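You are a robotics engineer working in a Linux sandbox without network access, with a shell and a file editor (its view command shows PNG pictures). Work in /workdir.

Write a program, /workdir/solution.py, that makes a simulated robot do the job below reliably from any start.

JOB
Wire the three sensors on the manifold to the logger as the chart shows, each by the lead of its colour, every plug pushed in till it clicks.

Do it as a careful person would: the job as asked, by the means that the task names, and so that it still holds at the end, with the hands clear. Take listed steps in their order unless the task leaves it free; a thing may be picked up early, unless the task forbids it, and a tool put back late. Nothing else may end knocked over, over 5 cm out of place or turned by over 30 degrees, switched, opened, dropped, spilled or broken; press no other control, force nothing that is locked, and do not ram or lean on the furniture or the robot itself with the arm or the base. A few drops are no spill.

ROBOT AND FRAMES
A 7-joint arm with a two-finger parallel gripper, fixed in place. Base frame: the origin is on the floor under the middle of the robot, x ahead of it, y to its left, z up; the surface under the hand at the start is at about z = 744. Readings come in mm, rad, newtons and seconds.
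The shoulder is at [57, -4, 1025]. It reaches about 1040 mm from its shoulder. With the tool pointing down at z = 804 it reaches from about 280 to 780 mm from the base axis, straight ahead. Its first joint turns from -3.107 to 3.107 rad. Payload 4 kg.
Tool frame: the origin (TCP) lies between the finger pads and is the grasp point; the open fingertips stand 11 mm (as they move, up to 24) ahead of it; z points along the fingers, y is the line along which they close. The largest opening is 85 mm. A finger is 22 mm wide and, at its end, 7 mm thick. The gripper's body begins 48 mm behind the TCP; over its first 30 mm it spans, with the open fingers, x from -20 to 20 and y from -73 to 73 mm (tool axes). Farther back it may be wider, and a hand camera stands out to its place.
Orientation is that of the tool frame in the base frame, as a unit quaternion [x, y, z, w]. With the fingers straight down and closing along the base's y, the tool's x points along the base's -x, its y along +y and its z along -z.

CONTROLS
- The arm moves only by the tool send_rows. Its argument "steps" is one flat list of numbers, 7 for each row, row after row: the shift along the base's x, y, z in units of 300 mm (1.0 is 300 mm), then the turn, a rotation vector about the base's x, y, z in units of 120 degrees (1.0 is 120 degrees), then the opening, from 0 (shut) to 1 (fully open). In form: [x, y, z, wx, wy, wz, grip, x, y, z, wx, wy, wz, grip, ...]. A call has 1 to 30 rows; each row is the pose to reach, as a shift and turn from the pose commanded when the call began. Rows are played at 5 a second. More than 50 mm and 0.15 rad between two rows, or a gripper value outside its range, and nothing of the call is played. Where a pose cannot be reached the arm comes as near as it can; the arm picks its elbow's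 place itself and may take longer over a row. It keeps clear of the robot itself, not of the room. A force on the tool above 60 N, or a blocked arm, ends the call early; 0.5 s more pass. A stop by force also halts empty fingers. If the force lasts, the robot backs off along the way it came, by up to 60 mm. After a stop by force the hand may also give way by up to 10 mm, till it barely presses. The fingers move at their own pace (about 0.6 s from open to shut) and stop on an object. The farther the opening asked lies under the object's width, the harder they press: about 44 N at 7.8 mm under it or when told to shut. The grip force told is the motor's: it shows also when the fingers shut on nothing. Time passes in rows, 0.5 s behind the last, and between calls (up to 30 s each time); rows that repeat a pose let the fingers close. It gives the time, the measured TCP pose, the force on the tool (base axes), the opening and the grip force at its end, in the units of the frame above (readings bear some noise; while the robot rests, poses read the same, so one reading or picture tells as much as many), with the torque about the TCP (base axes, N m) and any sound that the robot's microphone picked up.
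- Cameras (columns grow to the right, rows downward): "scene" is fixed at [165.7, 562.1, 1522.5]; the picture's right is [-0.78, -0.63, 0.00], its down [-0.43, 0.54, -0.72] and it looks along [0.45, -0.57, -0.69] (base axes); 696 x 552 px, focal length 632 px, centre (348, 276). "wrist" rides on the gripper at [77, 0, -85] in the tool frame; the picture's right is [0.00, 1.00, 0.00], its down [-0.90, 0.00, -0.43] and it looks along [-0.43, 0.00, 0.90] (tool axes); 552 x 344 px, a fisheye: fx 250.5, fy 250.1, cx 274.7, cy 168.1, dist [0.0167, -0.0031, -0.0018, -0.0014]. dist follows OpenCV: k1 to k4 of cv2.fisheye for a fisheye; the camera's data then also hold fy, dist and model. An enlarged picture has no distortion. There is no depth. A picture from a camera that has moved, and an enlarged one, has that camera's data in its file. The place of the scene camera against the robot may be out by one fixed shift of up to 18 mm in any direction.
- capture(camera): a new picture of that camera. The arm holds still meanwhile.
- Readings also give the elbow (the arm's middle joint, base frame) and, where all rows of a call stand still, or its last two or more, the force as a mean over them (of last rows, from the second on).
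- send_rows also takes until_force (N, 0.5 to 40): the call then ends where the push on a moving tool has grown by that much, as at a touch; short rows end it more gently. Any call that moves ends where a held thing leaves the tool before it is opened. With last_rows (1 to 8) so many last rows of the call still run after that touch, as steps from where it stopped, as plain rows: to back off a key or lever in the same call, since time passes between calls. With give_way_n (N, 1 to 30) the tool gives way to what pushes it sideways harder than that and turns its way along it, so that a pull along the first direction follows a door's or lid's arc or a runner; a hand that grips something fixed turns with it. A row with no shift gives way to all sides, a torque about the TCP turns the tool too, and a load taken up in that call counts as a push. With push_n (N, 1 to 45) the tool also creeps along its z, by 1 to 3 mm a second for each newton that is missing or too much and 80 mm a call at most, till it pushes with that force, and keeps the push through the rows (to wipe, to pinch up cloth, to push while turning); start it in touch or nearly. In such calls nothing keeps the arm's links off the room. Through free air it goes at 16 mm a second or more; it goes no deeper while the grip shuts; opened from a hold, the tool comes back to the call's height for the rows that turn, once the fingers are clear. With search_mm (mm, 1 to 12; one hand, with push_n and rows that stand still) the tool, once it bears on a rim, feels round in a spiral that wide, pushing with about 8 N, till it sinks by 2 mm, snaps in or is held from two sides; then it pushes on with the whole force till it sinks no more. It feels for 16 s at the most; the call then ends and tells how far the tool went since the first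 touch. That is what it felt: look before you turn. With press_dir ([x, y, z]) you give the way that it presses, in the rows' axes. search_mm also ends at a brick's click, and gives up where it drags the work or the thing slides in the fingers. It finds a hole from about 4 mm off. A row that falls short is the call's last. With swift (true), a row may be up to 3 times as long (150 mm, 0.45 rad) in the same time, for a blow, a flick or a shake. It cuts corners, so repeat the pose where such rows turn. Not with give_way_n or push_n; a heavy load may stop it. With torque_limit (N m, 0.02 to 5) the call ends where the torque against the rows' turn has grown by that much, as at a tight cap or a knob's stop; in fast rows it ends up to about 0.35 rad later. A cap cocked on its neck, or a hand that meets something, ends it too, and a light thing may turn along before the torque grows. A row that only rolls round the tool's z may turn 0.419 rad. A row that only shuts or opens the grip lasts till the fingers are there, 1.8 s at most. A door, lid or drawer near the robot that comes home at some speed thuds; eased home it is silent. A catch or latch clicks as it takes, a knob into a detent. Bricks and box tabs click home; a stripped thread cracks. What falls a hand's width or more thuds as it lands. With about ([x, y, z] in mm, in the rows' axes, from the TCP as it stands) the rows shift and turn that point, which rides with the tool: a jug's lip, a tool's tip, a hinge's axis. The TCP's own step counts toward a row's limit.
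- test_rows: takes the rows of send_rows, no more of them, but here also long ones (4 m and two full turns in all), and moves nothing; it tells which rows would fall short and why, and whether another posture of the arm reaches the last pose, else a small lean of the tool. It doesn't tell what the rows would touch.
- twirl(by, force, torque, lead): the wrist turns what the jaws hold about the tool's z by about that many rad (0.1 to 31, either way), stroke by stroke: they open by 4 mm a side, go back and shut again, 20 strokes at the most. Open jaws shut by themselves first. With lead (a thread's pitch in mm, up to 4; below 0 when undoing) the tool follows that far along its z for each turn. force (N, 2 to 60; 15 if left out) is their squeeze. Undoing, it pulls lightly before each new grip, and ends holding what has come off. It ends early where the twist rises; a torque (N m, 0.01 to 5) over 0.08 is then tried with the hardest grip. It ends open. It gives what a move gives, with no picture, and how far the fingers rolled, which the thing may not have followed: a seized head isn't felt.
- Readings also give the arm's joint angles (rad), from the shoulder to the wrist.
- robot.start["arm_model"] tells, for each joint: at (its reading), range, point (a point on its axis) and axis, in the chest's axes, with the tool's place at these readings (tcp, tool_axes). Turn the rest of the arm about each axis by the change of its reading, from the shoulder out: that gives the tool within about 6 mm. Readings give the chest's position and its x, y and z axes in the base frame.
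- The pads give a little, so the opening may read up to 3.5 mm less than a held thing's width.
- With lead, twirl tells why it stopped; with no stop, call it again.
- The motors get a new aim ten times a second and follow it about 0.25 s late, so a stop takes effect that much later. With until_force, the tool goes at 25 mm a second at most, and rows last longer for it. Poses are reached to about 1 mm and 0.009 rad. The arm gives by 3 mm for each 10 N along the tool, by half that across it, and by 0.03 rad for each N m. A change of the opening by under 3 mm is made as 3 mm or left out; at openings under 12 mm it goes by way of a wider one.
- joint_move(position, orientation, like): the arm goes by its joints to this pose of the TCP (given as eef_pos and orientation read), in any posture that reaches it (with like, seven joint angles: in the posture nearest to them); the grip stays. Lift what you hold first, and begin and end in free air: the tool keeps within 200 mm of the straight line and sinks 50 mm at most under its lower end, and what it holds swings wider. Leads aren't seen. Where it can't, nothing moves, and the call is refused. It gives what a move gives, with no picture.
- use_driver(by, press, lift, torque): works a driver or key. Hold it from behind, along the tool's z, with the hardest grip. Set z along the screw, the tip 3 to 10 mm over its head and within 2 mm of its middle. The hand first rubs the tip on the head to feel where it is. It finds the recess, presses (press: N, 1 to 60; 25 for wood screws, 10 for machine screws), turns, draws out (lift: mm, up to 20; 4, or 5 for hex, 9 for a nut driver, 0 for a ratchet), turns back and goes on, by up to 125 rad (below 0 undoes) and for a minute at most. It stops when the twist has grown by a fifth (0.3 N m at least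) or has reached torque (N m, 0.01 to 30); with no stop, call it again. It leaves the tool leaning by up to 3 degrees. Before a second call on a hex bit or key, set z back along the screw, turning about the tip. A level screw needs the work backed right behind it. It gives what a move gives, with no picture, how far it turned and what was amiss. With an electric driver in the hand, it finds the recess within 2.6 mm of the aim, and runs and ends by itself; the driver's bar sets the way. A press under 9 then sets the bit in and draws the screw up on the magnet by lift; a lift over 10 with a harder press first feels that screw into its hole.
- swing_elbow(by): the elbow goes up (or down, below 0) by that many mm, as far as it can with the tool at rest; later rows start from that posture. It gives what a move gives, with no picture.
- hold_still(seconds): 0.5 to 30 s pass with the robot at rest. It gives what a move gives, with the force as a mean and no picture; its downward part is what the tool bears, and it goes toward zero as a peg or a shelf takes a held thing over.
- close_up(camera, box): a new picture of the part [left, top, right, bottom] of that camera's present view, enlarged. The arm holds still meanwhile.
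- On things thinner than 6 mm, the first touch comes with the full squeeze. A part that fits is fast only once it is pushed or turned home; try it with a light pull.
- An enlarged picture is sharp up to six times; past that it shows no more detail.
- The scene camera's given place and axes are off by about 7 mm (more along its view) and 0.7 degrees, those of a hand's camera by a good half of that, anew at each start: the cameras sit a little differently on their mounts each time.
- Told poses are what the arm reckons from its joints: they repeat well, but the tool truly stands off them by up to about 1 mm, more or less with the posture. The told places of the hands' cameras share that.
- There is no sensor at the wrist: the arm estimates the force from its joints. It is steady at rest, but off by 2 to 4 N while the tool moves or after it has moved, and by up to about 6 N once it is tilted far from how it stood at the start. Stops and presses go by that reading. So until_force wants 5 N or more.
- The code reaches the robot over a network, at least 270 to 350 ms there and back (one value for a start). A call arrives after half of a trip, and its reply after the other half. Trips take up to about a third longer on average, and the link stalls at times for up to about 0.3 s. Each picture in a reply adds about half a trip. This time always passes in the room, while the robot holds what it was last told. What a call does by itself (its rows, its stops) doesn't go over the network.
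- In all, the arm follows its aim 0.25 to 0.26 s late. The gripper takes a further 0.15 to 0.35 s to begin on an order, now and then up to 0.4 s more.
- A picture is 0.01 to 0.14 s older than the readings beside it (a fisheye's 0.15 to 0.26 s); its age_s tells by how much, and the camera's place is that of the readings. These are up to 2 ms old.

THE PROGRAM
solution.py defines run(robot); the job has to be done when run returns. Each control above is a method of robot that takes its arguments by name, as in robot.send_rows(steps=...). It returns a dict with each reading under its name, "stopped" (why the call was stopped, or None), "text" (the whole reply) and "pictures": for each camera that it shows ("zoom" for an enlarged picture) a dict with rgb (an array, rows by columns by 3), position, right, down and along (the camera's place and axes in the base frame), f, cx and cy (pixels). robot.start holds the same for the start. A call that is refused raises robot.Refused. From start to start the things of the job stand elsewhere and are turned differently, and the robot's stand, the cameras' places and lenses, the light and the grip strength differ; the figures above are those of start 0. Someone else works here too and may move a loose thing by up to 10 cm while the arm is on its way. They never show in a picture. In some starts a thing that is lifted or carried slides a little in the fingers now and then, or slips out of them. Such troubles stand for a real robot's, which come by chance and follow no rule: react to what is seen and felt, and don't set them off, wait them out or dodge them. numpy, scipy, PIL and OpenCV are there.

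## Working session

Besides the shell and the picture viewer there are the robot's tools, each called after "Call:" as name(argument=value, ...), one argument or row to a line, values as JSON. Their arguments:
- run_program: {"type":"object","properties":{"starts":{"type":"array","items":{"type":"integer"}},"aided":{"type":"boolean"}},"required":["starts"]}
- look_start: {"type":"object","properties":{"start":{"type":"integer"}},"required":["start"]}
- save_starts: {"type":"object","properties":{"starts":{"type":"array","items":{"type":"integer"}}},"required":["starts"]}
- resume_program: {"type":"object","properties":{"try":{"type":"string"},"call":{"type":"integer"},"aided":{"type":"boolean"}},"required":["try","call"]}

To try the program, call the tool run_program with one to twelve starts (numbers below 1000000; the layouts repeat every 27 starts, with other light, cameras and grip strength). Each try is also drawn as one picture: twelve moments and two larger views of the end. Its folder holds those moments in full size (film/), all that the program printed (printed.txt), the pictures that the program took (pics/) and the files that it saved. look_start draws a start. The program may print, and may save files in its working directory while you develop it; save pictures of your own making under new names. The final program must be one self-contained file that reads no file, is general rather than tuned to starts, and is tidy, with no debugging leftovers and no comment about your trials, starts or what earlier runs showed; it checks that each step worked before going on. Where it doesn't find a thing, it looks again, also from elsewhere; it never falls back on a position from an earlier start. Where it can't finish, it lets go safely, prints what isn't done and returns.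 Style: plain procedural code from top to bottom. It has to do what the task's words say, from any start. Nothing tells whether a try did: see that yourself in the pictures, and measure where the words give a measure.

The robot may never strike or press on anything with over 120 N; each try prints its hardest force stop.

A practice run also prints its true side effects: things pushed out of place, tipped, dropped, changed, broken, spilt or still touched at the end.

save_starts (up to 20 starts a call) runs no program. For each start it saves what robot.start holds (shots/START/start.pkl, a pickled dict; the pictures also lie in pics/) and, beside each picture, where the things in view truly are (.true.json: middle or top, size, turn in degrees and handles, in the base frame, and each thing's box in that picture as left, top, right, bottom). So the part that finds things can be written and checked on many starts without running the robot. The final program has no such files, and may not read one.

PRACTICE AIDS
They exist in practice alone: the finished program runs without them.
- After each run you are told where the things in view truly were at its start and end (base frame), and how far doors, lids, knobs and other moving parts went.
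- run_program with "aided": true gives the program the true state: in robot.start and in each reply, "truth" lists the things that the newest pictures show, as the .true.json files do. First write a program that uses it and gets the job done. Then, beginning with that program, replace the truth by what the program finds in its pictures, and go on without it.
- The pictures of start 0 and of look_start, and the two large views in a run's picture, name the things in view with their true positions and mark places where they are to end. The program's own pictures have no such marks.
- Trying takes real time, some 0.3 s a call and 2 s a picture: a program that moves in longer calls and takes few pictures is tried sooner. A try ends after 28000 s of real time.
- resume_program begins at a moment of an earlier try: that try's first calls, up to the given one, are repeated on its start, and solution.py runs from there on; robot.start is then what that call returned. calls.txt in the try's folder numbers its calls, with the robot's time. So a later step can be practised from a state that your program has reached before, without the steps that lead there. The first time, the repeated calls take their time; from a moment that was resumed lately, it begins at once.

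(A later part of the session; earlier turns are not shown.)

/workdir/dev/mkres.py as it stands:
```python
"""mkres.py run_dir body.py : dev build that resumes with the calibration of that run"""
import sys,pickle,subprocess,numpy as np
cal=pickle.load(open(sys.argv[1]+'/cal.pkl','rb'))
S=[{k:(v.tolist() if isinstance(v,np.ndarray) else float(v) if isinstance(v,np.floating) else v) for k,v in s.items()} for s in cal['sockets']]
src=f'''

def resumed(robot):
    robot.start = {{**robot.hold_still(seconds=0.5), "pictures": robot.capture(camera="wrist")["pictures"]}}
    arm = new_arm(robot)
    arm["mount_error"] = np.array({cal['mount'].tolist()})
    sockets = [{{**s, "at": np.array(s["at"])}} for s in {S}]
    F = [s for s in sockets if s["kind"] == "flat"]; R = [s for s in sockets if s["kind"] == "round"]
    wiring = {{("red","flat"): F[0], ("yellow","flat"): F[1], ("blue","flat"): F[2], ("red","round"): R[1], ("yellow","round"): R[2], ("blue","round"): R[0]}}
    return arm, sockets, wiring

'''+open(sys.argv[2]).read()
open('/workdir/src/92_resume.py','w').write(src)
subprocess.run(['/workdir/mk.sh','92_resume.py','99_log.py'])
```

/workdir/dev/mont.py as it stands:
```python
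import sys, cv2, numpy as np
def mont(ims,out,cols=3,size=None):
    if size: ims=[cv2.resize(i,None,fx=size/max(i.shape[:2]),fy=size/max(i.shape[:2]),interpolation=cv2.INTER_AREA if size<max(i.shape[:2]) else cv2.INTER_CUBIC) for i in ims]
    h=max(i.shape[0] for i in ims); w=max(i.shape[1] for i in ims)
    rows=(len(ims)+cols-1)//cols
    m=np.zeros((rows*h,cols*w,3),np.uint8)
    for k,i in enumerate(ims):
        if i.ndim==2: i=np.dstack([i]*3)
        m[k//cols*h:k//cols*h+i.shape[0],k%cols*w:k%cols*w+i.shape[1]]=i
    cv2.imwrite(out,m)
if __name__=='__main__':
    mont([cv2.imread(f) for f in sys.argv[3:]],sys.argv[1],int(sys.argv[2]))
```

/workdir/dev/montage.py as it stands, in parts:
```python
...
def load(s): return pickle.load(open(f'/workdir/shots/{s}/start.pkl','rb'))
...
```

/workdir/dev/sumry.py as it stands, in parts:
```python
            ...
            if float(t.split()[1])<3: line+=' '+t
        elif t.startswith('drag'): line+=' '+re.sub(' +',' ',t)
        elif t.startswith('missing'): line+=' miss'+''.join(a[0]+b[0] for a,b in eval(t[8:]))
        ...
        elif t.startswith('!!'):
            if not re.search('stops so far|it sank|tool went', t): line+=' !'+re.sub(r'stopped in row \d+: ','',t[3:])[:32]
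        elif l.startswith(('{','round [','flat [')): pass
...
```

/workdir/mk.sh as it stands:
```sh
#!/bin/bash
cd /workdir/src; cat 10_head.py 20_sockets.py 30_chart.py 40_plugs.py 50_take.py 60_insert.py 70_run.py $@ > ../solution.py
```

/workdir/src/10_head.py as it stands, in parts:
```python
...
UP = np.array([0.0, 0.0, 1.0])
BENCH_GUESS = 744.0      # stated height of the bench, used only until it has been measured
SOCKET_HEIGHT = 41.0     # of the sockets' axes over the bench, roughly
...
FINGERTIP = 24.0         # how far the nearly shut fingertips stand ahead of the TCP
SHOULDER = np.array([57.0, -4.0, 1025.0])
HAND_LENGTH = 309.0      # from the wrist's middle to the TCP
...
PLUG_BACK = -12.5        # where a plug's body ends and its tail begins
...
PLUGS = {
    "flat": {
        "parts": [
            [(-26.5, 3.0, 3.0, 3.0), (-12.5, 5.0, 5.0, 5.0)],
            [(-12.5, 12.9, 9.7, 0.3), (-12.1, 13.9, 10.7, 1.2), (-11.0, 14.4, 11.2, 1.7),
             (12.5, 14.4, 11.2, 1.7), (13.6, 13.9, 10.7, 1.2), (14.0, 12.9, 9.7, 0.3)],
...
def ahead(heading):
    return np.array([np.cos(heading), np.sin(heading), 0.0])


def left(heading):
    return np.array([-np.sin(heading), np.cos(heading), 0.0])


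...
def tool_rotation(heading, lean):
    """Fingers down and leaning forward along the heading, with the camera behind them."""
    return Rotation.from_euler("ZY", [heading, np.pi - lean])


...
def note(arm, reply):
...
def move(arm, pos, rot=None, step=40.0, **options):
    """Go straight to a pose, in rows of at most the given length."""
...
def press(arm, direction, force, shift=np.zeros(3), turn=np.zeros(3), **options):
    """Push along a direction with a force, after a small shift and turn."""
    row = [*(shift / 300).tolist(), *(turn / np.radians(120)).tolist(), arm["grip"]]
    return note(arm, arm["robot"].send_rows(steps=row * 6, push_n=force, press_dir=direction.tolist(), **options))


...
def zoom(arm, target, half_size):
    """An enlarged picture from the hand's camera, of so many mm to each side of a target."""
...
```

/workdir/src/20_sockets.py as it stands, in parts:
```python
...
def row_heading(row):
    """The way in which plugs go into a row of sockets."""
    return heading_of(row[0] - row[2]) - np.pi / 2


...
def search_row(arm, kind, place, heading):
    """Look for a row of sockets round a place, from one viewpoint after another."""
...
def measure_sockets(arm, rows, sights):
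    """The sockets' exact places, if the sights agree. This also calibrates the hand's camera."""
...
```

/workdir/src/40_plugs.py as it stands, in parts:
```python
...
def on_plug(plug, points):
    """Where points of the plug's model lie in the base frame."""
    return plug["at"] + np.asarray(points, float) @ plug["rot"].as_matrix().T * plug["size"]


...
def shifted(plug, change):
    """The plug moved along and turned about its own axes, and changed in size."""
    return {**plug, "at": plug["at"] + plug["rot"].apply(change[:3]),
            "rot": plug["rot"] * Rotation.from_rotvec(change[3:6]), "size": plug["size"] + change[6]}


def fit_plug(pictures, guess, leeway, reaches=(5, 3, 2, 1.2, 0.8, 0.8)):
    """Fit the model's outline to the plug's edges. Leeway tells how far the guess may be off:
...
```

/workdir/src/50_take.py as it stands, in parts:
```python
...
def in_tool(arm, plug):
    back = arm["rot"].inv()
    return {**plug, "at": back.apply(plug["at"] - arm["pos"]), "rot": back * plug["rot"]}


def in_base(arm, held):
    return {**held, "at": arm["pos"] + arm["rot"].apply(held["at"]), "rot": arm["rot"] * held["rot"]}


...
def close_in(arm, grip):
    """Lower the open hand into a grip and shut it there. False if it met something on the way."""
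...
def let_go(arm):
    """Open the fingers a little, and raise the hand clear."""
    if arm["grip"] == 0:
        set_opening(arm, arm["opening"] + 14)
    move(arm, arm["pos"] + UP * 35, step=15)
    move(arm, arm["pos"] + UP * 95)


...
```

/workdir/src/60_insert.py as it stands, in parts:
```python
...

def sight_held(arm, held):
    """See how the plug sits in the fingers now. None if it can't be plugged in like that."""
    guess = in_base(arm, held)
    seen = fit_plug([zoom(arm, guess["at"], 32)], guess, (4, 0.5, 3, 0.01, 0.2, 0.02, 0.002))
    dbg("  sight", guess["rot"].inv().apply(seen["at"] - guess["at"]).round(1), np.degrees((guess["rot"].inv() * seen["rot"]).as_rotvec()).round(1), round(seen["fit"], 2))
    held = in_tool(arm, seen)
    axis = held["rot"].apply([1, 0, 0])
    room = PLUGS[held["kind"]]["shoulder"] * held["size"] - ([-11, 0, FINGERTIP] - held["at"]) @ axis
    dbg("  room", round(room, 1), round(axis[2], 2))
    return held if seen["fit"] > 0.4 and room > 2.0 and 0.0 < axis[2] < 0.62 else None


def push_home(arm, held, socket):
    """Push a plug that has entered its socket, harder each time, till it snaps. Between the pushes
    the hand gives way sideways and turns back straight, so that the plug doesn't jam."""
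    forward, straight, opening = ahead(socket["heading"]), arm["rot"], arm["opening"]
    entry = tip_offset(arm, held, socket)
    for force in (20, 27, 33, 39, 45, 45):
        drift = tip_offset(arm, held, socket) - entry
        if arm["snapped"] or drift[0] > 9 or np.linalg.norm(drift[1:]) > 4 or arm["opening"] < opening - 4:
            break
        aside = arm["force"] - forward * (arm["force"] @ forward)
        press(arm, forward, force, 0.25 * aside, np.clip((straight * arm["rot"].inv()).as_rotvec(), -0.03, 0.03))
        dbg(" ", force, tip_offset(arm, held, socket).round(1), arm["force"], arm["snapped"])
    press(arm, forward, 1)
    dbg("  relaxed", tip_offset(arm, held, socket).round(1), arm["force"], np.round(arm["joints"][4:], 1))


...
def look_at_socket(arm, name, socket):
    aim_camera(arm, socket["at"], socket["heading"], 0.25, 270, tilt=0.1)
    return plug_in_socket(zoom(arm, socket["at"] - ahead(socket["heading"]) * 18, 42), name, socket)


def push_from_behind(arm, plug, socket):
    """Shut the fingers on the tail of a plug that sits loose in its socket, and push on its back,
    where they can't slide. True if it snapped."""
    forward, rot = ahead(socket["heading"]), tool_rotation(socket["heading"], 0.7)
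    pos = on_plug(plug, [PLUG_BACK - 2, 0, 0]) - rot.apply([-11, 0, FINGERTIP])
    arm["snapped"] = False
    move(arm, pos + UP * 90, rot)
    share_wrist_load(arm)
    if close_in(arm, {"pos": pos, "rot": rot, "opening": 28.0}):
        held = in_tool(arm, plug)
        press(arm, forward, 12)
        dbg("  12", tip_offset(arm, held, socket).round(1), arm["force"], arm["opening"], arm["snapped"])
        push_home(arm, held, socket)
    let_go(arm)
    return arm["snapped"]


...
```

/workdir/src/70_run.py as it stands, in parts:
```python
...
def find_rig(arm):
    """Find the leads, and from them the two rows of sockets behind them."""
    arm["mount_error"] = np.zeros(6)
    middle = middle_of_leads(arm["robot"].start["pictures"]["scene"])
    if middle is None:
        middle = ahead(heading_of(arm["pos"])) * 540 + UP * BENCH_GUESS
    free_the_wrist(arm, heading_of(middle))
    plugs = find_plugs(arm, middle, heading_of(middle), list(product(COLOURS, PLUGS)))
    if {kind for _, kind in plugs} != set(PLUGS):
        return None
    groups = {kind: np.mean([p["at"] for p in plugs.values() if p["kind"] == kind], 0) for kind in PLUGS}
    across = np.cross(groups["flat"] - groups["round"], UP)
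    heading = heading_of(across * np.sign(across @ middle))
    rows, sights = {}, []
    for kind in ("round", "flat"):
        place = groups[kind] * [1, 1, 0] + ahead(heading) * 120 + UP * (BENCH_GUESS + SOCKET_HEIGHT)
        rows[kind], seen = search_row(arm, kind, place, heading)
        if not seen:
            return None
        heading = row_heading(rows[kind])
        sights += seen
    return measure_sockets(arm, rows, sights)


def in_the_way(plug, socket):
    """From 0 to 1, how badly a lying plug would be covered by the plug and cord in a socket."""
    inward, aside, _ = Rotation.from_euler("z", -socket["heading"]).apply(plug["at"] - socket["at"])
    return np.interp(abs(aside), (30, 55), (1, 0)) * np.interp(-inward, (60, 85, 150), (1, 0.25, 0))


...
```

View /workdir/dev/m0.png

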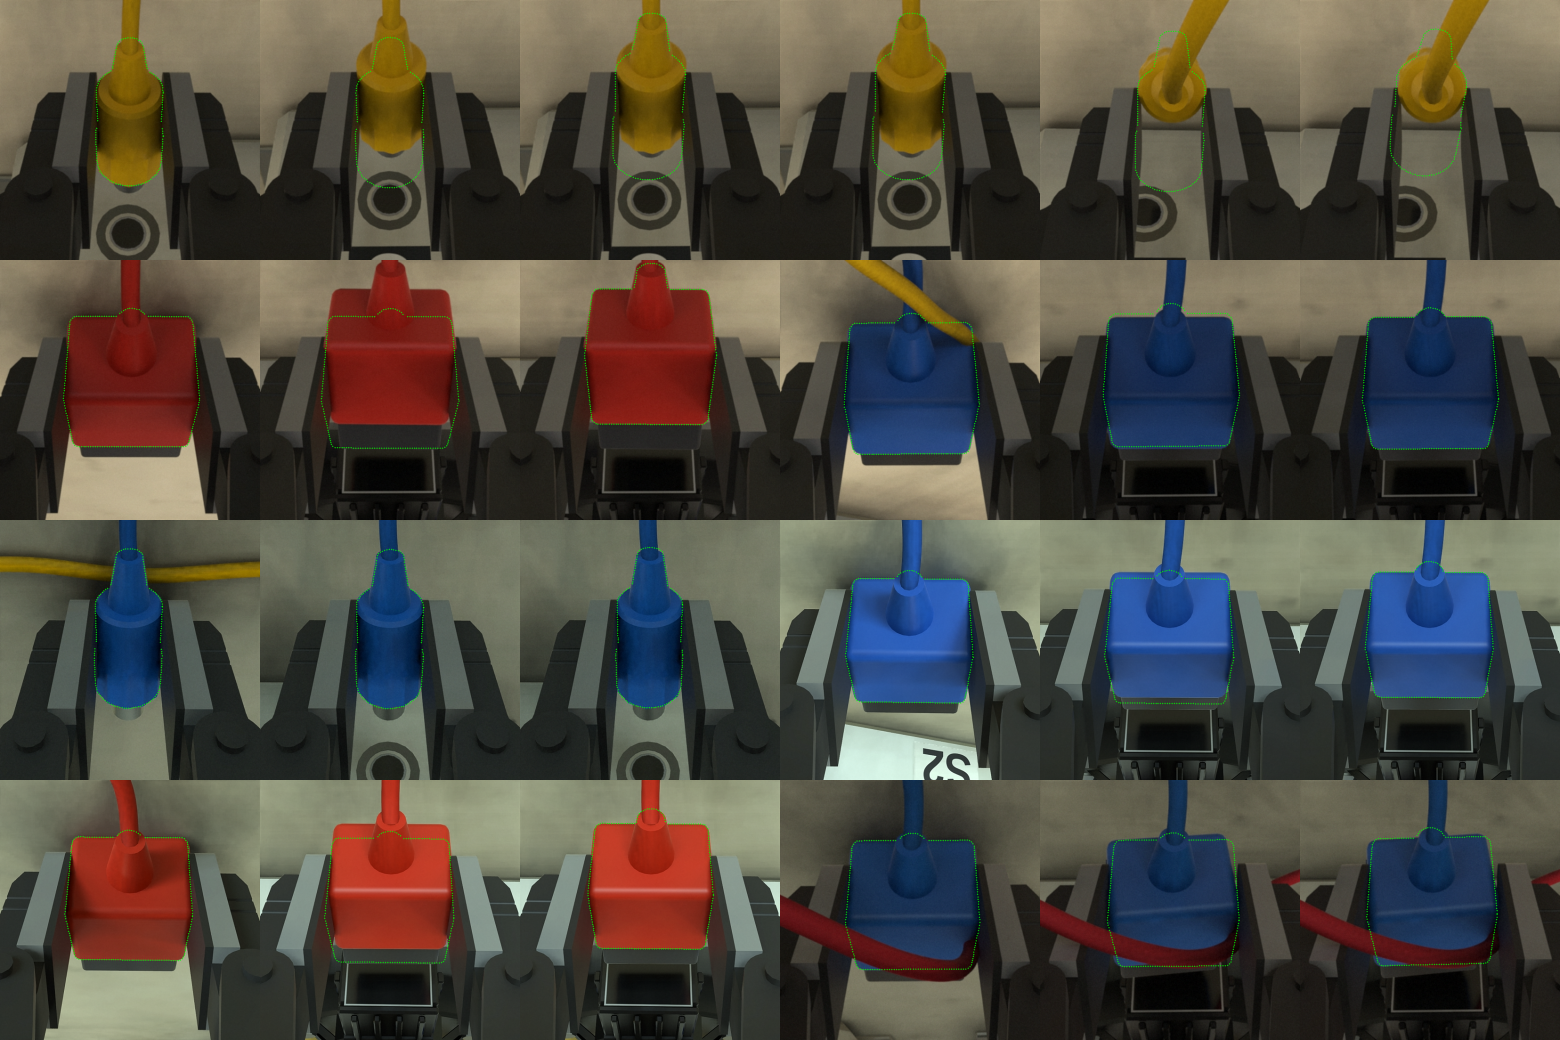

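```bash
cd /workdir; python - <<'E'
p='src/60_insert.py'; s=open(p).read()
a=s.index('def sight_held'); b=s.index('def push_home')
s=s[:a]+'''def sight_held(arm, held):
    """See whether the plug has slid in the fingers. None if it can't be plugged in as it sits."""
    guess = in_base(arm, held)
    pictures = [zoom(arm, guess["at"], 32)]
    seen = fit_plug(pictures, guess, (4, 0.5, 0.2, 0.01, 0.01, 0.02, 0.002))
    if np.linalg.norm(seen["at"] - guess["at"]) > 1.2 or seen["fit"] < held["fit"] - 0.15:
        tries = [fit_plug(pictures, shifted(guess, np.array([0, 0, drop, 0, pitch, 0, 0])),
                          (4, 0.5, 3, 0.01, 0.2, 0.02, 0.002)) for drop in (0, -5) for pitch in (0, 0.25, -0.25)]
        seen = max(tries, key=lambda plug: plug["fit"])
        dbg("  slid", guess["rot"].inv().apply(seen["at"] - guess["at"]).round(1), np.degrees((guess["rot"].inv() * seen["rot"]).as_rotvec()).round(1), [round(t["fit"], 2) for t in tries])
        if seen["fit"] < min(0.6, held["fit"] - 0.05):
            return None
    dbg("  sight", guess["rot"].inv().apply(seen["at"] - guess["at"]).round(1), np.degrees((guess["rot"].inv() * seen["rot"]).as_rotvec()).round(1), round(seen["fit"], 2))
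    held = in_tool(arm, seen)
    axis = held["rot"].apply([1, 0, 0])
    room = PLUGS[held["kind"]]["shoulder"] * held["size"] - (FINGER_CORNER - held["at"]) @ axis
    dbg("  room", round(room, 1), round(axis[2], 2))
    return held if room > 2.0 and -0.1 < axis[2] < 0.62 else None


'''+s[b:]
s=s.replace('rot.apply([-11, 0, FINGERTIP])','rot.apply(FINGER_CORNER)')
open(p,'w').write(s)
p='src/10_head.py'; s=open(p).read()
s=s.replace('''SHOULDER = ''','''FINGER_CORNER = np.array([-11.0, 0.0, FINGERTIP])    # their foremost point, in the tool frame
SHOULDER = ''')
open(p,'w').write(s)
E
cd runs/018_start21; python - <<'E'
import sys,glob,cv2
sys.path.insert(0,'/workdir/dev')
from mont import mont
fs=sorted(glob.glob('pics/*zoom.png'))[3:18]
ims=[]
for f in fs:
    i=cv2.imread(f); i=cv2.resize(i,(280,280),interpolation=cv2.INTER_AREA); cv2.putText(i,f[5:8],(3,15),0,0.5,(0,255,0),1); ims.append(i)
mont(ims,'/workdir/dev/m0.png',cols=5)
E
```

```text
(no output)
```

View /workdir/dev/m0.png

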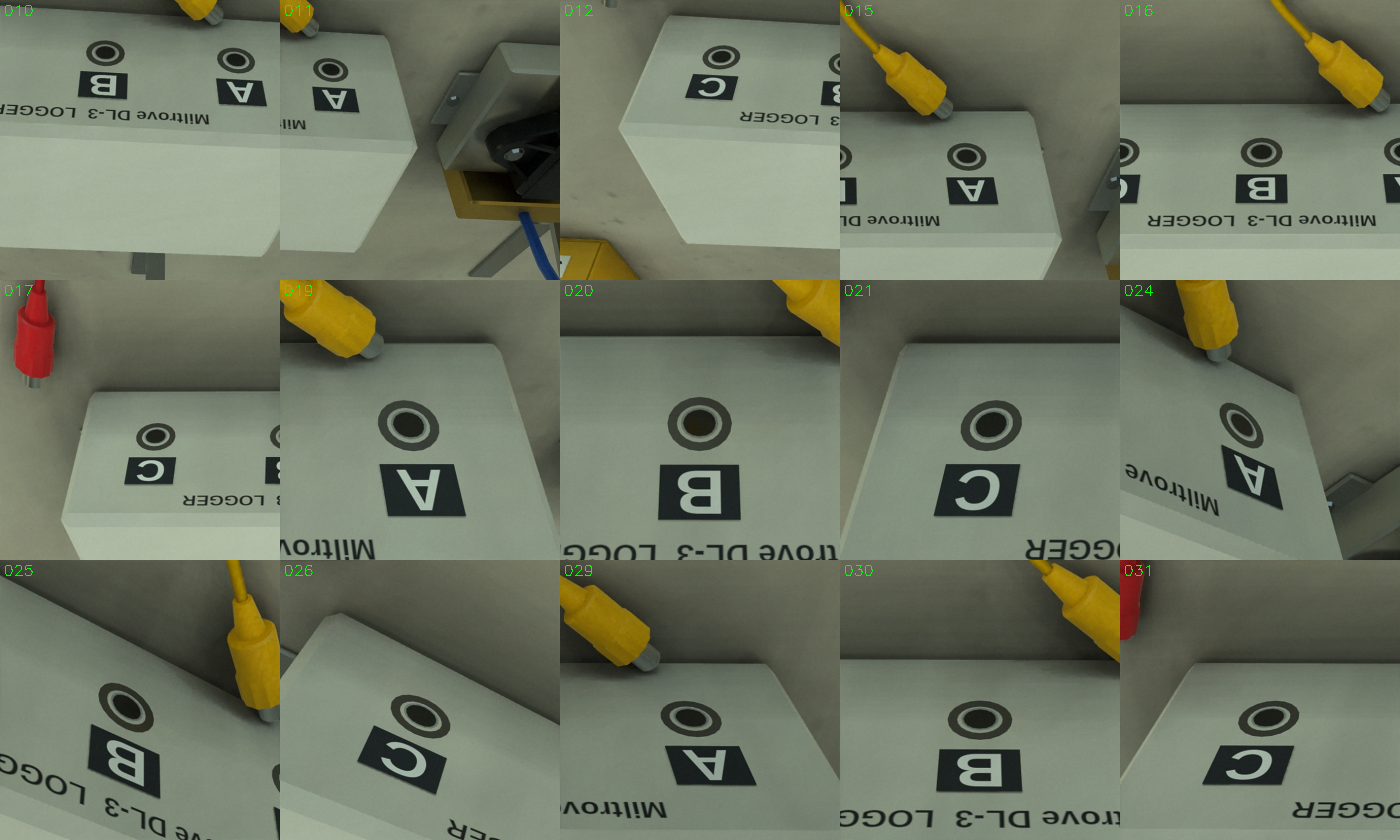

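```bash
cd /workdir; python - <<'E'
p='src/70_run.py'; s=open(p).read()
a=s.index('    rows, sights = {}, []'); b=s.index('def in_the_way')
s=s[:a]+'''    place = groups["round"] * [1, 1, 0] + ahead(heading) * 105 + UP * (BENCH_GUESS + SOCKET_HEIGHT)
    logger, logger_sights = search_row(arm, "round", place, heading)
    if logger is None:
        return None
    heading = row_heading(logger)
    place = logger[1] + left(heading) * ((groups["flat"] - logger[1]) @ left(heading))
    sensors, sensor_sights = search_row(arm, "flat", place, heading)
    if sensors is None:
        return None
    return measure_sockets(arm, {"round": logger, "flat": sensors}, logger_sights + sensor_sights)


'''+s[b:]
open(p,'w').write(s)
E
cat > dev/b1.py <<'E'
def run(robot):
    arm, sockets, wiring = resumed(robot)
    arm["grip"] = 0.0
    name = ("yellow", "round"); socket = wiring[name]; socket["size"] = 1.015
    let_go(arm)
    plug = look_at_socket(arm, name, socket)
    h = socket["heading"]
    forward, rot = ahead(h), tool_rotation(h, 0.8)
    pos = on_plug(plug, [PLUG_BACK - 2, 0, 0]) - rot.apply(FINGER_CORNER)
    move(arm, pos + UP * 90, rot)
    for _ in range(4):
        roll, pitch, twist = arm["joints"][4:]
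        print(np.round(arm["joints"], 2), abs(np.sin(twist) * np.sin(pitch)), np.cos(twist))
        if abs(np.sin(twist) * np.sin(pitch)) > 0.65: note(arm, robot.swing_elbow(by=30))
    close_in(arm, {"pos": pos, "rot": rot, "opening": 28.0})
    p0 = arm["pos"]; straight = arm["rot"]
    back = Rotation.from_euler("z", -h)
    r = note(arm, robot.hold_still(seconds=0.5)); print(back.apply(arm["force"]).round(1), r["moment"], back.apply(arm["pos"] - pos).round(1))
    for force in (10, 16, 22, 26, 30, 30, 33, 36, 36, 39, 42, 45, 45, 0, 0, 0):
        aside = (p0 - arm["pos"]) - forward * ((p0 - arm["pos"]) @ forward)
        turn = np.clip((straight * arm["rot"].inv()).as_rotvec(), -0.03, 0.03)
        if force: r = press(arm, forward, force, aside, turn)
        else: r = move(arm, arm["pos"] + forward * 0.8 + aside)
        print(force, r["time_s"], back.apply(arm["pos"] - p0).round(1), back.apply(arm["force"]).round(1), np.degrees(back.apply((arm["rot"] * straight.inv()).as_rotvec())).round(1), r["moment"], r.get("heard"), r["stopped"])
        if arm["snapped"]: break
    print("end")
E
python dev/mkres.py runs/018_start13 dev/b1.py
```

```text
(no output)
```

Call:
resume_program(
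  try="018_start13",
  call=84,
)

```text
start 13: the program ran to its end; ended at 162 s after 19 calls; force stops 0; side effects: rig yellow logger is still touched; picture: runs/022_start13/film.png
truly, at the start (base frame, mm): red calibration lead middle [364.0, 160.0, 703.0]; red sensor plug middle [370.0, 459.0, 752.0], turned -64.0 degrees; red logger plug middle [590.0, -43.0, 749.0], turned -81.0 degrees; yellow calibration lead middle [447.0, 196.0, 743.0]; yellow sensor plug middle [467.0, 417.0, 752.0], turned -67.0 degrees; yellow logger plug middle [619.0, 58.0, 749.0], turned -67.0 degrees; blue calibration lead middle [464.0, 163.0, 743.0]; blue sensor plug middle [452.0, 315.0, 752.0], turned -33.0 degrees; blue logger plug middle [577.0, 105.0, 749.0], turned -58.0 degrees
truly, at the end (base frame, mm): red calibration lead middle [364.0, 160.0, 703.0]; red sensor plug middle [370.0, 459.0, 752.0], turned -64.0 degrees; red logger plug middle [590.0, -43.0, 749.0], turned -81.0 degrees; yellow calibration lead middle [480.0, 177.0, 751.0]; yellow sensor plug middle [467.0, 413.0, 752.0], turned -51.0 degrees; yellow logger plug middle [680.0, 20.0, 781.0], turned -79.0 degrees; blue calibration lead middle [469.0, 161.0, 743.0]; blue sensor plug middle [453.0, 315.0, 752.0], turned -32.0 degrees; blue logger plug middle [579.0, 104.0, 749.0], turned -55.0 degrees
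end
```

```bash
cd /workdir; cat runs/022_start13/out.txt
```

```text
  check ('yellow', 'round') [-4.3 -0.1  0. ] 0.97
[-0.88  1.13 -1.37  2.11 -0.99 -0.86 -1.42] 0.7506446211005691 0.1492367432008806
[-0.85  1.05 -1.27  2.11 -0.96 -0.76 -1.51] 0.6881986817228389 0.06475099439202324
[-0.83  0.98 -1.19  2.11 -0.93 -0.68 -1.59] 0.6278993405461222 -0.01920249290169265
[-0.83  0.98 -1.19  2.11 -0.93 -0.68 -1.59] 0.6278993405461222 -0.01920249290169265
  grip {'opening': 28.0}
  down [-0.1 -0.1 -0.1]
[-0.  -0.7  1.8] [-0.07, 0.4, 0.21] [-0.1 -0.2 -0.1]
10 154.2 [ 0.4  0.2 -0.7] [-9.7 -1.6  3.7] [ 0.   0.1 -0. ] [-0.06, 0.34, 0.11] None None
16 156.2 [ 0.5  0.3 -0.9] [-16.   -1.6   3.2] [ 0.1  0.6 -0.1] [-0.11, 0.56, 0.07] None None
22 158.2 [ 0.5  0.3 -1.3] [-22.2  -1.4   3.3] [ 0.4  0.1 -0.1] [-0.2, 0.67, 0.16] None None
26 160.2 [ 1.3  0.5 -1.1] [-25.9  -0.9   2.1] [-0.1  0.3 -0. ] [-0.12, 0.67, 0.3] None None
30 162.3 [ 5.3 -0.   0.4] [-31.3  -0.5   3. ] [-0.   0.4  0.1] [-0.25, 0.44, 0.18] snap None
end
```

```bash
cd /workdir; cat > dev/pushstats.py <<'E'
import sys,re,pickle,numpy as np,collections,os
D=collections.defaultdict(list); snap=collections.defaultdict(collections.Counter); srch=collections.Counter(); n=collections.Counter()
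for d in sys.argv[1:]:
    if not os.path.exists(d+'/cal.pkl'): continue
    h=pickle.load(open(d+'/cal.pkl','rb'))['sockets'][0]['heading']
    for l in open(d+'/out.txt'):
        t=l.strip()
        if l.startswith("('"): k=re.match(r"\('(\w+)', '(\w+)'\)",l)[2]
        if t.startswith('search'): srch[k]+=1
        m=re.match(r'(\d\d|relaxed) \[([^]]*)\] \[([^]]*)\]',t)
        if m:
            o=[float(x) for x in m[2].split()]; f=[float(x) for x in m[3].replace(',',' ').split()]
            if m[1]=='12': n[k]+=1
            if t.endswith('True'): snap[k][m[1]]+=1
            elif o[0]>4: D[k,m[1]].append(o+[-f[0]*np.sin(h)+f[1]*np.cos(h),f[2]])
for k in sorted(D): print(k,len(D[k]),np.mean(D[k],0).round(1),np.std(D[k],0).round(1))
for k in snap: print(k,n[k],'search',srch[k],sorted(snap[k].items()))
E
python dev/pushstats.py runs/017_* runs/018_*
```

```text
('flat', '12') 37 [ 7.   0.3 -0.3 -3.1  2.2] [1.1 0.4 0.5 1.6 1.7]
('flat', '20') 33 [ 7.7  0.2 -0.2 -5.3  4.1] [1.3 0.4 0.6 1.6 1.2]
('flat', '27') 12 [ 8.   0.1 -0.2 -5.3  4.5] [1.1 0.4 0.5 1.8 1.2]
('flat', '33') 4 [ 8.1 -0.1 -0.2 -5.1  3.9] [0.4 0.3 0.5 1.4 1.2]
('flat', '39') 1 [ 8.1  0.  -1.2 -4.5  5.3] [0. 0. 0. 0. 0.]
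('flat', 'relaxed') 51 [12.6  0.2 -0.1  2.8 -3.4] [1.  0.4 0.5 2.1 2.1]
('round', '12') 30 [ 6.6  0.  -0.6 -0.7  2. ] [1.1 0.3 0.6 1.7 1.8]
('round', '20') 40 [ 7.7  0.  -0.3  0.2  3.4] [1.4 0.4 1.3 3.3 2.3]
('round', '27') 15 [ 8.5  0.2 -0.1  0.2  4. ] [2.  0.6 1.5 2.2 2.2]
('round', '33') 10 [ 8.8  0.3 -0.4  0.2  4.2] [2.  0.6 1.6 1.6 1.9]
('round', '39') 5 [ 9.3  0.4 -0.7  3.8  5.4] [2.5 0.9 0.8 2.9 2.1]
('round', '45') 6 [10.9  0.5 -0.7  6.6  3.8] [2.4 1.1 0.3 4.1 3.6]
('round', 'relaxed') 53 [12.5  0.  -0.1  1.1 -5.4] [2.  0.7 2.2 2.1 3.4]
flat 51 search 14 [('20', 18), ('27', 21), ('33', 8), ('39', 3), ('45', 1)]
round 53 search 24 [('20', 13), ('27', 25), ('33', 5), ('39', 5), ('45', 3)]
```

```bash
cd /workdir; sed -i 's/for force in (20, 27, 33, 39, 45, 45):/for force in (19, 19, 25, 25, 31, 31, 37, 37, 45, 45, 45):/; s/tool_rotation(socket\["heading"\], 0.7)/tool_rotation(socket["heading"], 0.8)/' src/60_insert.py; ./mk.sh 99_log.py; python -c "import solution"; sed -i "s/elif t.startswith('drag')/elif t.startswith(('drag','slid'))/; s/if not re.search('stops so far|it sank|tool went', t)/if not re.search('stops so far|it sank|tool went|out of reach', t)/" dev/sumry.py
cat > dev/s.sh <<'E'
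#!/bin/bash
python /workdir/dev/sumry.py "$@" | grep -v "^Done\|^sockets" | sed -E 's/ re>[0-9]*//; s/ w-[01]\.[0-9]//; s/ ck..[-+][01]\.[0-9]\/\.[89][0-9]?//g' | awk '/^==/{printf "\n%s ",$2; next} {printf "| %s ",$0}' | sed -E 's/\| ..: 12>-?[0-9]+( se>[0-9]+)?( (19|25)>[0-9]+)*\* /./g'; echo
python /workdir/dev/pushstats.py "$@" | tail -2
E
chmod +x dev/s.sh
```

```text
(no output)
```

Call:
run_program(
  starts=[4,13,108,109,110,111,115,120,122,127,133,134],
)

```text
start 4: the program ran to its end; ended at 421 s after 248 calls; force stops 0; side effects: none; picture: runs/023_start4/film.png
truly, at the start (base frame, mm): red calibration lead middle [302.0, 320.0, 732.0]; red sensor plug middle [436.0, 565.0, 745.0], turned -107.0 degrees; red logger plug middle [396.0, 7.0, 742.0], turned -113.0 degrees; yellow calibration lead middle [365.0, 273.0, 736.0]; yellow sensor plug middle [383.0, 472.0, 745.0], turned -109.0 degrees; yellow logger plug middle [534.0, 108.0, 742.0], turned -79.0 degrees; blue calibration lead middle [411.0, 257.0, 737.0]; blue sensor plug middle [459.0, 353.0, 745.0], turned -95.0 degrees; blue logger plug middle [512.0, 200.0, 742.0], turned -55.0 degrees
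truly, at the end (base frame, mm): red calibration lead middle [392.0, 326.0, 745.0]; red sensor plug middle [492.0, 603.0, 776.0], turned -77.0 degrees; red logger plug middle [602.0, 143.0, 775.0], turned -76.0 degrees; yellow calibration lead middle [482.0, 253.0, 747.0]; yellow sensor plug middle [518.0, 493.0, 777.0], turned -77.0 degrees; yellow logger plug middle [618.0, 76.0, 774.0], turned -77.0 degrees; blue calibration lead middle [485.0, 281.0, 756.0]; blue sensor plug middle [543.0, 384.0, 776.0], turned -77.0 degrees; blue logger plug middle [587.0, 212.0, 774.0], turned -77.0 degrees
Done: all six plugs snapped in and sit as the chart shows.

start 13: the program ran to its end; ended at 432 s after 249 calls; force stops 0; side effects: none; picture: runs/023_start13/film.png
truly, at the start (base frame, mm): red calibration lead middle [364.0, 160.0, 703.0]; red sensor plug middle [370.0, 459.0, 752.0], turned -64.0 degrees; red logger plug middle [590.0, -43.0, 749.0], turned -81.0 degrees; yellow calibration lead middle [447.0, 196.0, 743.0]; yellow sensor plug middle [467.0, 417.0, 752.0], turned -67.0 degrees; yellow logger plug middle [619.0, 58.0, 749.0], turned -67.0 degrees; blue calibration lead middle [464.0, 163.0, 743.0]; blue sensor plug middle [452.0, 315.0, 752.0], turned -33.0 degrees; blue logger plug middle [577.0, 105.0, 749.0], turned -58.0 degrees
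truly, at the end (base frame, mm): red calibration lead middle [461.0, 280.0, 751.0]; red sensor plug middle [569.0, 555.0, 783.0], turned -79.0 degrees; red logger plug middle [666.0, 89.0, 781.0], turned -79.0 degrees; yellow calibration lead middle [547.0, 213.0, 758.0]; yellow sensor plug middle [592.0, 442.0, 784.0], turned -79.0 degrees; yellow logger plug middle [679.0, 20.0, 781.0], turned -79.0 degrees; blue calibration lead middle [554.0, 226.0, 758.0]; blue sensor plug middle [614.0, 329.0, 784.0], turned -79.0 degrees; blue logger plug middle [652.0, 159.0, 781.0], turned -79.0 degrees
Done: all six plugs snapped in and sit as the chart shows.

start 108: the program ran to its end; ended at 491 s after 267 calls; force stops 0; side effects: none; picture: runs/023_start108/film.png
truly, at the start (base frame, mm): red calibration lead middle [435.0, 183.0, 744.0]; red sensor plug middle [653.0, 430.0, 755.0], turned -100.0 degrees; red logger plug middle [467.0, -154.0, 753.0], turned -117.0 degrees; yellow calibration lead middle [512.0, 114.0, 747.0]; yellow sensor plug middle [619.0, 312.0, 755.0], turned -89.0 degrees; yellow logger plug middle [601.0, -38.0, 753.0], turned -52.0 degrees; blue calibration lead middle [495.0, 127.0, 750.0]; blue sensor plug middle [577.0, 198.0, 756.0], turned -105.0 degrees; blue logger plug middle [575.0, 53.0, 753.0], turned -70.0 degrees
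truly, at the end (base frame, mm): red calibration lead middle [501.0, 159.0, 754.0]; red sensor plug middle [690.0, 380.0, 785.0], turned -93.0 degrees; red logger plug middle [651.0, -85.0, 785.0], turned -94.0 degrees; yellow calibration lead middle [576.0, 68.0, 757.0]; yellow sensor plug middle [682.0, 274.0, 785.0], turned -95.0 degrees; yellow logger plug middle [645.0, -155.0, 785.0], turned -95.0 degrees; blue calibration lead middle [587.0, 84.0, 764.0]; blue sensor plug middle [673.0, 167.0, 785.0], turned -95.0 degrees; blue logger plug middle [657.0, -15.0, 784.0], turned -94.0 degrees
Done: all six plugs snapped in and sit as the chart shows.

start 109: the program ran to its end; ended at 424 s after 251 calls; force stops 0; side effects: none; picture: runs/023_start109/film.png
truly, at the start (base frame, mm): red calibration lead middle [440.0, 215.0, 751.0]; red sensor plug middle [605.0, 475.0, 759.0], turned -102.0 degrees; red logger plug middle [508.0, -68.0, 756.0], turned -93.0 degrees; yellow calibration lead middle [423.0, 229.0, 751.0]; yellow sensor plug middle [517.0, 393.0, 760.0], turned -144.0 degrees; yellow logger plug middle [479.0, -12.0, 756.0], turned -117.0 degrees; blue calibration lead middle [468.0, 164.0, 750.0]; blue sensor plug middle [536.0, 249.0, 759.0], turned -109.0 degrees; blue logger plug middle [552.0, 52.0, 756.0], turned -100.0 degrees
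truly, at the end (base frame, mm): red calibration lead middle [500.0, 229.0, 758.0]; red sensor plug middle [684.0, 468.0, 790.0], turned -97.0 degrees; red logger plug middle [622.0, -2.0, 789.0], turned -98.0 degrees; yellow calibration lead middle [550.0, 145.0, 764.0]; yellow sensor plug middle [669.0, 355.0, 790.0], turned -98.0 degrees; yellow logger plug middle [612.0, -73.0, 789.0], turned -98.0 degrees; blue calibration lead middle [559.0, 167.0, 771.0]; blue sensor plug middle [653.0, 242.0, 791.0], turned -98.0 degrees; blue logger plug middle [632.0, 69.0, 789.0], turned -98.0 degrees
Done: all six plugs snapped in and sit as the chart shows.

start 110: the program ran to its end; ended at 451 s after 252 calls; force stops 0; side effects: none; picture: runs/023_start110/film.png
truly, at the start (base frame, mm): red calibration lead middle [377.0, 220.0, 744.0]; red sensor plug middle [466.0, 512.0, 754.0], turned -81.0 degrees; red logger plug middle [547.0, -32.0, 751.0], turned -81.0 degrees; yellow calibration lead middle [329.0, 275.0, 746.0]; yellow sensor plug middle [400.0, 451.0, 754.0], turned -116.0 degrees; yellow logger plug middle [444.0, 49.0, 751.0], turned -122.0 degrees; blue calibration lead middle [447.0, 225.0, 745.0]; blue sensor plug middle [544.0, 326.0, 754.0], turned -94.0 degrees; blue logger plug middle [496.0, 101.0, 751.0], turned -101.0 degrees
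truly, at the end (base frame, mm): red calibration lead middle [410.0, 266.0, 752.0]; red sensor plug middle [555.0, 531.0, 785.0], turned -88.0 degrees; red logger plug middle [567.0, 56.0, 784.0], turned -88.0 degrees; yellow calibration lead middle [475.0, 191.0, 757.0]; yellow sensor plug middle [558.0, 416.0, 785.0], turned -89.0 degrees; yellow logger plug middle [568.0, -17.0, 785.0], turned -89.0 degrees; blue calibration lead middle [478.0, 216.0, 767.0]; blue sensor plug middle [560.0, 302.0, 785.0], turned -89.0 degrees; blue logger plug middle [565.0, 129.0, 784.0], turned -88.0 degrees
Done: all six plugs snapped in and sit as the chart shows.

start 111: the program ran to its end; ended at 460 s after 272 calls; force stops 0; side effects: none; picture: runs/023_start111/film.png
truly, at the start (base frame, mm): red calibration lead middle [180.0, 413.0, 742.0]; red sensor plug middle [-26.0, 666.0, 750.0], turned -3.0 degrees; red logger plug middle [486.0, 363.0, 747.0], turned -35.0 degrees; yellow calibration lead middle [208.0, 372.0, 743.0]; yellow sensor plug middle [171.0, 561.0, 750.0], turned -67.0 degrees; yellow logger plug middle [401.0, 313.0, 748.0], turned -20.0 degrees; blue calibration lead middle [315.0, 397.0, 742.0]; blue sensor plug middle [272.0, 529.0, 750.0], turned -16.0 degrees; blue logger plug middle [412.0, 420.0, 747.0], turned -6.0 degrees
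truly, at the end (base frame, mm): red calibration lead middle [208.0, 440.0, 749.0]; red sensor plug middle [96.0, 685.0, 780.0], turned -39.0 degrees; red logger plug middle [465.0, 395.0, 779.0], turned -38.0 degrees; yellow calibration lead middle [286.0, 413.0, 758.0]; yellow sensor plug middle [182.0, 618.0, 780.0], turned -37.0 degrees; yellow logger plug middle [521.0, 352.0, 779.0], turned -38.0 degrees; blue calibration lead middle [285.0, 432.0, 763.0]; blue sensor plug middle [268.0, 551.0, 780.0], turned -38.0 degrees; blue logger plug middle [410.0, 439.0, 780.0], turned -38.0 degrees
Done: all six plugs snapped in and sit as the chart shows.

start 115: the program ran to its end; ended at 444 s after 250 calls; force stops 0; side effects: none; picture: runs/023_start115/film.png
truly, at the start (base frame, mm): red calibration lead middle [377.0, 87.0, 654.0]; red sensor plug middle [418.0, 371.0, 755.0], turned -54.0 degrees; red logger plug middle [476.0, -199.0, 752.0], turned -139.0 degrees; yellow calibration lead middle [499.0, 184.0, 748.0]; yellow sensor plug middle [641.0, 355.0, 754.0], turned -98.0 degrees; yellow logger plug middle [547.0, -16.0, 752.0], turned -111.0 degrees; blue calibration lead middle [543.0, 184.0, 746.0]; blue sensor plug middle [619.0, 219.0, 754.0], turned -143.0 degrees; blue logger plug middle [609.0, 68.0, 752.0], turned -115.0 degrees
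truly, at the end (base frame, mm): red calibration lead middle [504.0, 187.0, 756.0]; red sensor plug middle [648.0, 447.0, 784.0], turned -86.0 degrees; red logger plug middle [680.0, -20.0, 784.0], turned -85.0 degrees; yellow calibration lead middle [589.0, 113.0, 756.0]; yellow sensor plug middle [655.0, 339.0, 784.0], turned -85.0 degrees; yellow logger plug middle [685.0, -91.0, 784.0], turned -85.0 degrees; blue calibration lead middle [587.0, 133.0, 769.0]; blue sensor plug middle [663.0, 232.0, 784.0], turned -86.0 degrees; blue logger plug middle [674.0, 51.0, 784.0], turned -86.0 degrees
Done: all six plugs snapped in and sit as the chart shows.

start 120: the program ran to its end; ended at 387 s after 247 calls; force stops 0; side effects: none; picture: runs/023_start120/film.png
truly, at the start (base frame, mm): red calibration lead middle [430.0, 109.0, 739.0]; red sensor plug middle [559.0, 365.0, 748.0], turned -111.0 degrees; red logger plug middle [521.0, -144.0, 746.0], turned -58.0 degrees; yellow calibration lead middle [470.0, 122.0, 739.0]; yellow sensor plug middle [615.0, 318.0, 748.0], turned -83.0 degrees; yellow logger plug middle [535.0, -106.0, 746.0], turned -114.0 degrees; blue calibration lead middle [494.0, 76.0, 739.0]; blue sensor plug middle [570.0, 189.0, 748.0], turned -85.0 degrees; blue logger plug middle [570.0, -22.0, 746.0], turned -81.0 degrees
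truly, at the end (base frame, mm): red calibration lead middle [478.0, 171.0, 746.0]; red sensor plug middle [668.0, 393.0, 779.0], turned -102.0 degrees; red logger plug middle [572.0, -70.0, 779.0], turned -101.0 degrees; yellow calibration lead middle [516.0, 88.0, 751.0]; yellow sensor plug middle [646.0, 282.0, 779.0], turned -101.0 degrees; yellow logger plug middle [557.0, -143.0, 780.0], turned -102.0 degrees; blue calibration lead middle [522.0, 105.0, 761.0]; blue sensor plug middle [623.0, 172.0, 779.0], turned -101.0 degrees; blue logger plug middle [587.0, 3.0, 780.0], turned -101.0 degrees
Done: all six plugs snapped in and sit as the chart shows.

start 122: the program ran to its end; ended at 557 s after 307 calls; force stops 0; side effects: none; picture: runs/023_start122/film.png
truly, at the start (base frame, mm): red calibration lead middle [384.0, 153.0, 738.0]; red sensor plug middle [487.0, 438.0, 746.0], turned -84.0 degrees; red logger plug middle [521.0, -150.0, 745.0], turned -107.0 degrees; yellow calibration lead middle [434.0, 225.0, 738.0]; yellow sensor plug middle [586.0, 386.0, 746.0], turned -105.0 degrees; yellow logger plug middle [489.0, 9.0, 745.0], turned -105.0 degrees; blue calibration lead middle [433.0, 209.0, 738.0]; blue sensor plug middle [529.0, 291.0, 746.0], turned -108.0 degrees; blue logger plug middle [470.0, 67.0, 745.0], turned -120.0 degrees
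truly, at the end (base frame, mm): red calibration lead middle [549.0, 190.0, 750.0]; red sensor plug middle [638.0, 486.0, 776.0], turned -89.0 degrees; red logger plug middle [634.0, 19.0, 779.0], turned -89.0 degrees; yellow calibration lead middle [550.0, 161.0, 751.0]; yellow sensor plug middle [638.0, 378.0, 776.0], turned -88.0 degrees; yellow logger plug middle [635.0, -56.0, 779.0], turned -90.0 degrees; blue calibration lead middle [555.0, 190.0, 754.0]; blue sensor plug middle [639.0, 272.0, 776.0], turned -90.0 degrees; blue logger plug middle [634.0, 93.0, 779.0], turned -89.0 degrees
Done: all six plugs snapped in and sit as the chart shows.

start 127: the program ran to its end; ended at 377 s after 244 calls; force stops 0; side effects: none; picture: runs/023_start127/film.png
truly, at the start (base frame, mm): red calibration lead middle [371.0, 312.0, 752.0]; red sensor plug middle [423.0, 633.0, 761.0], turned -64.0 degrees; red logger plug middle [555.0, 66.0, 759.0], turned -73.0 degrees; yellow calibration lead middle [405.0, 270.0, 752.0]; yellow sensor plug middle [478.0, 464.0, 761.0], turned -83.0 degrees; yellow logger plug middle [530.0, 152.0, 759.0], turned -45.0 degrees; blue calibration lead middle [455.0, 303.0, 753.0]; blue sensor plug middle [519.0, 355.0, 761.0], turned -132.0 degrees; blue logger plug middle [545.0, 206.0, 759.0], turned -98.0 degrees
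truly, at the end (base frame, mm): red calibration lead middle [423.0, 308.0, 760.0]; red sensor plug middle [511.0, 584.0, 791.0], turned -76.0 degrees; red logger plug middle [627.0, 128.0, 791.0], turned -75.0 degrees; yellow calibration lead middle [507.0, 247.0, 771.0]; yellow sensor plug middle [538.0, 477.0, 791.0], turned -75.0 degrees; yellow logger plug middle [645.0, 58.0, 791.0], turned -76.0 degrees; blue calibration lead middle [510.0, 262.0, 767.0]; blue sensor plug middle [566.0, 370.0, 791.0], turned -76.0 degrees; blue logger plug middle [609.0, 198.0, 791.0], turned -75.0 degrees
Done: all six plugs snapped in and sit as the chart shows.

start 133: the program ran to its end; ended at 473 s after 271 calls; force stops 0; side effects: none; picture: runs/023_start133/film.png
truly, at the start (base frame, mm): red calibration lead middle [315.0, 330.0, 750.0]; red sensor plug middle [408.0, 612.0, 759.0], turned -109.0 degrees; red logger plug middle [441.0, 75.0, 757.0], turned -72.0 degrees; yellow calibration lead middle [386.0, 354.0, 751.0]; yellow sensor plug middle [426.0, 554.0, 759.0], turned -99.0 degrees; yellow logger plug middle [533.0, 134.0, 757.0], turned -114.0 degrees; blue calibration lead middle [423.0, 349.0, 751.0]; blue sensor plug middle [501.0, 451.0, 759.0], turned -96.0 degrees; blue logger plug middle [485.0, 213.0, 757.0], turned -118.0 degrees
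truly, at the end (base frame, mm): red calibration lead middle [372.0, 329.0, 758.0]; red sensor plug middle [487.0, 588.0, 789.0], turned -79.0 degrees; red logger plug middle [579.0, 130.0, 789.0], turned -78.0 degrees; yellow calibration lead middle [465.0, 249.0, 762.0]; yellow sensor plug middle [509.0, 483.0, 789.0], turned -78.0 degrees; yellow logger plug middle [593.0, 61.0, 789.0], turned -78.0 degrees; blue calibration lead middle [467.0, 272.0, 776.0]; blue sensor plug middle [530.0, 379.0, 788.0], turned -79.0 degrees; blue logger plug middle [565.0, 199.0, 790.0], turned -78.0 degrees
Done: all six plugs snapped in and sit as the chart shows.

start 134: the program ran to its end; ended at 527 s after 284 calls; force stops 0; side effects: none; picture: runs/023_start134/film.png
truly, at the start (base frame, mm): red calibration lead middle [409.0, 84.0, 734.0]; red sensor plug middle [506.0, 323.0, 743.0], turned -144.0 degrees; red logger plug middle [512.0, -232.0, 740.0], turned -121.0 degrees; yellow calibration lead middle [440.0, 41.0, 734.0]; yellow sensor plug middle [579.0, 266.0, 743.0], turned -62.0 degrees; yellow logger plug middle [491.0, -146.0, 740.0], turned -76.0 degrees; blue calibration lead middle [460.0, 84.0, 737.0]; blue sensor plug middle [529.0, 120.0, 743.0], turned -126.0 degrees; blue logger plug middle [549.0, -8.0, 740.0], turned -101.0 degrees
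truly, at the end (base frame, mm): red calibration lead middle [529.0, 30.0, 762.0]; red sensor plug middle [656.0, 306.0, 775.0], turned -100.0 degrees; red logger plug middle [573.0, -162.0, 773.0], turned -99.0 degrees; yellow calibration lead middle [523.0, 0.0, 745.0]; yellow sensor plug middle [635.0, 193.0, 775.0], turned -100.0 degrees; yellow logger plug middle [561.0, -231.0, 772.0], turned -101.0 degrees; blue calibration lead middle [521.0, 12.0, 761.0]; blue sensor plug middle [614.0, 80.0, 775.0], turned -100.0 degrees; blue logger plug middle [586.0, -92.0, 773.0], turned -101.0 degrees
Done: all six plugs snapped in and sit as the chart shows.
```

```bash
cd /workdir; dev/s.sh runs/023_*
```

```text
runs/023_start108 |  missrf .| rf: 12>3 se>8 19>8 19>8 25>8 25>8 31>8 31>8 37>12* .| yf: 12>3 se>7 19>7 19>8 25>8 25>8 31>8 31>8 37>8 37>8 45>9 !354.1 the arm was blocked; the c 45>14* | bf: 12>7 19>8 19>8 25>8 25>9 31>9 31>13* .
runs/023_start109 ....| yf: [c3 cov40 t0.0 gap89] 12>7 19>8 19>8 25>13* | yr: 12>5 19>6 19>6 25>7 25>7 31>12* 
runs/023_start110 .....| yf: [c3 cov54 t0.0 gap92] 12>7 19>8 19>9 25>9 25>9 31>14* 
runs/023_start111 ...| yf: 12>4 se>8 19>8 19>8 25>8 25>8 31>8 31>8 37>9 37>9 45>10 !277.3 the arm was blocked; the c 45>15* | rf: 12>1 se>6 19>6 19>6 25>6 25>6 31>6 31>6 37>7 37>7 45>8 !361.2 the arm was blocked; the c 45>12* | yr: [c9 cov125 t0.0 gap75] 12>4 se>7 19>7 19>8 25>8 25>8 31>12* 
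runs/023_start115 .| bf: 12>4 se>8 19>8 19>8 25>8 25>8 31>8 31>12* ....
runs/023_start120 .....| yr: [c4 cov0 t0.2 gap5] 12>7 19>12* 
runs/023_start122 | yf: room 2.7 0.44 12>1 se>5 19>5 19>5 25>5 25>5 31>5 31>6 37>10* | bf: 12>5 19>6 19>6 25>7 25>7 31>7 31>7 37>12* .| yr: <held [-0. -0. 0.] [ 0. -0.1 0. ] 1.077 0.58> slid [-1.1 0.3 -1.5] [ 0. 1.8 -0.1] [np.float64(0.58), np.float64(0.57), np.float64(0.58), np.float64(0.57), np.float64(0.58), np.float64(0.54)] <sight [-1.1 0.3 -1.5] [ 0. 1.8 -0.1] 0.58> 12>5 19>6 19>6 25>6 25>6 31>8 31>8 37>14 ckyr-2.2/.69 12>9 19>9 19>9 25>9 25>9 31>10 31>10 37>10 37>10 45>10 45>10 45>10 re>14 | rf: room 2.8 0.43 12>5 19>7 19>8 25>8 25>8 31>11* | br: 12>-5 se>2 12>-4 se>3 slid [ 2.9 0.3 -4.3] [-0. -3.1 -0.1] [np.float64(0.69), np.float64(0.69), np.float64(0.7), np.float64(0.71), np.float64(0.71), np.float64(0.68)] <sight [ 2.9 0.3 -4.3] [-0. -3.1 -0.1] 0.71> 12>1 se>6 19>6 19>6 25>6 25>7 31>7 31>8 37>15* 
runs/023_start127 .| yf: 12>6 19>8 19>8 25>8 25>8 31>12* ....
runs/023_start13 ......
runs/023_start133 |  missrf missrf | bf: 12>5 19>7 19>7 25>7 25>7 31>12* | yr: 12>0 se>5 19>5 19>5 25>6 25>6 31>6 31>6 37>8 37>12* .| rf: 12>1 se>6 19>6 19>6 25>6 25>6 31>6 31>7 37>7 37>8 !334.4 the arm was blocked; the c 45>12* ..
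runs/023_start134 | rr: 12>3 se>6 19>6 19>6 25>7 25>7 31>7 31>7 37>12* ..| yr: [c8 cov116 t0.0 gap40] <held [ 2. -0.4 0. ] [ 0. 0.3 -0.7] 1.018 0.48> ckyr+3.4/.08 | bf: 12>4 se>8 19>8 19>8 25>8 25>9 31>13* .| yr: <held [-0.4 -0.4 -0. ] [ 0. -0.4 -0.4] 1.025 0.47> <sight [ 0. -0.2 -0. ] [ 0. -0. 0.5] 0.56> 12>1 se>5 19>6 19>6 25>6 25>6 31>11* !511.3 the arm was blocked; the c 
runs/023_start4 .....| rr: 12>0 se>5 19>5 19>5 25>6 25>6 31>8 31>9* 
round 39 search 25 [('19', 14), ('25', 14), ('31', 4), ('37', 3)]
flat 36 search 11 [('19', 14), ('25', 8), ('31', 7), ('37', 3), ('45', 4)]
```

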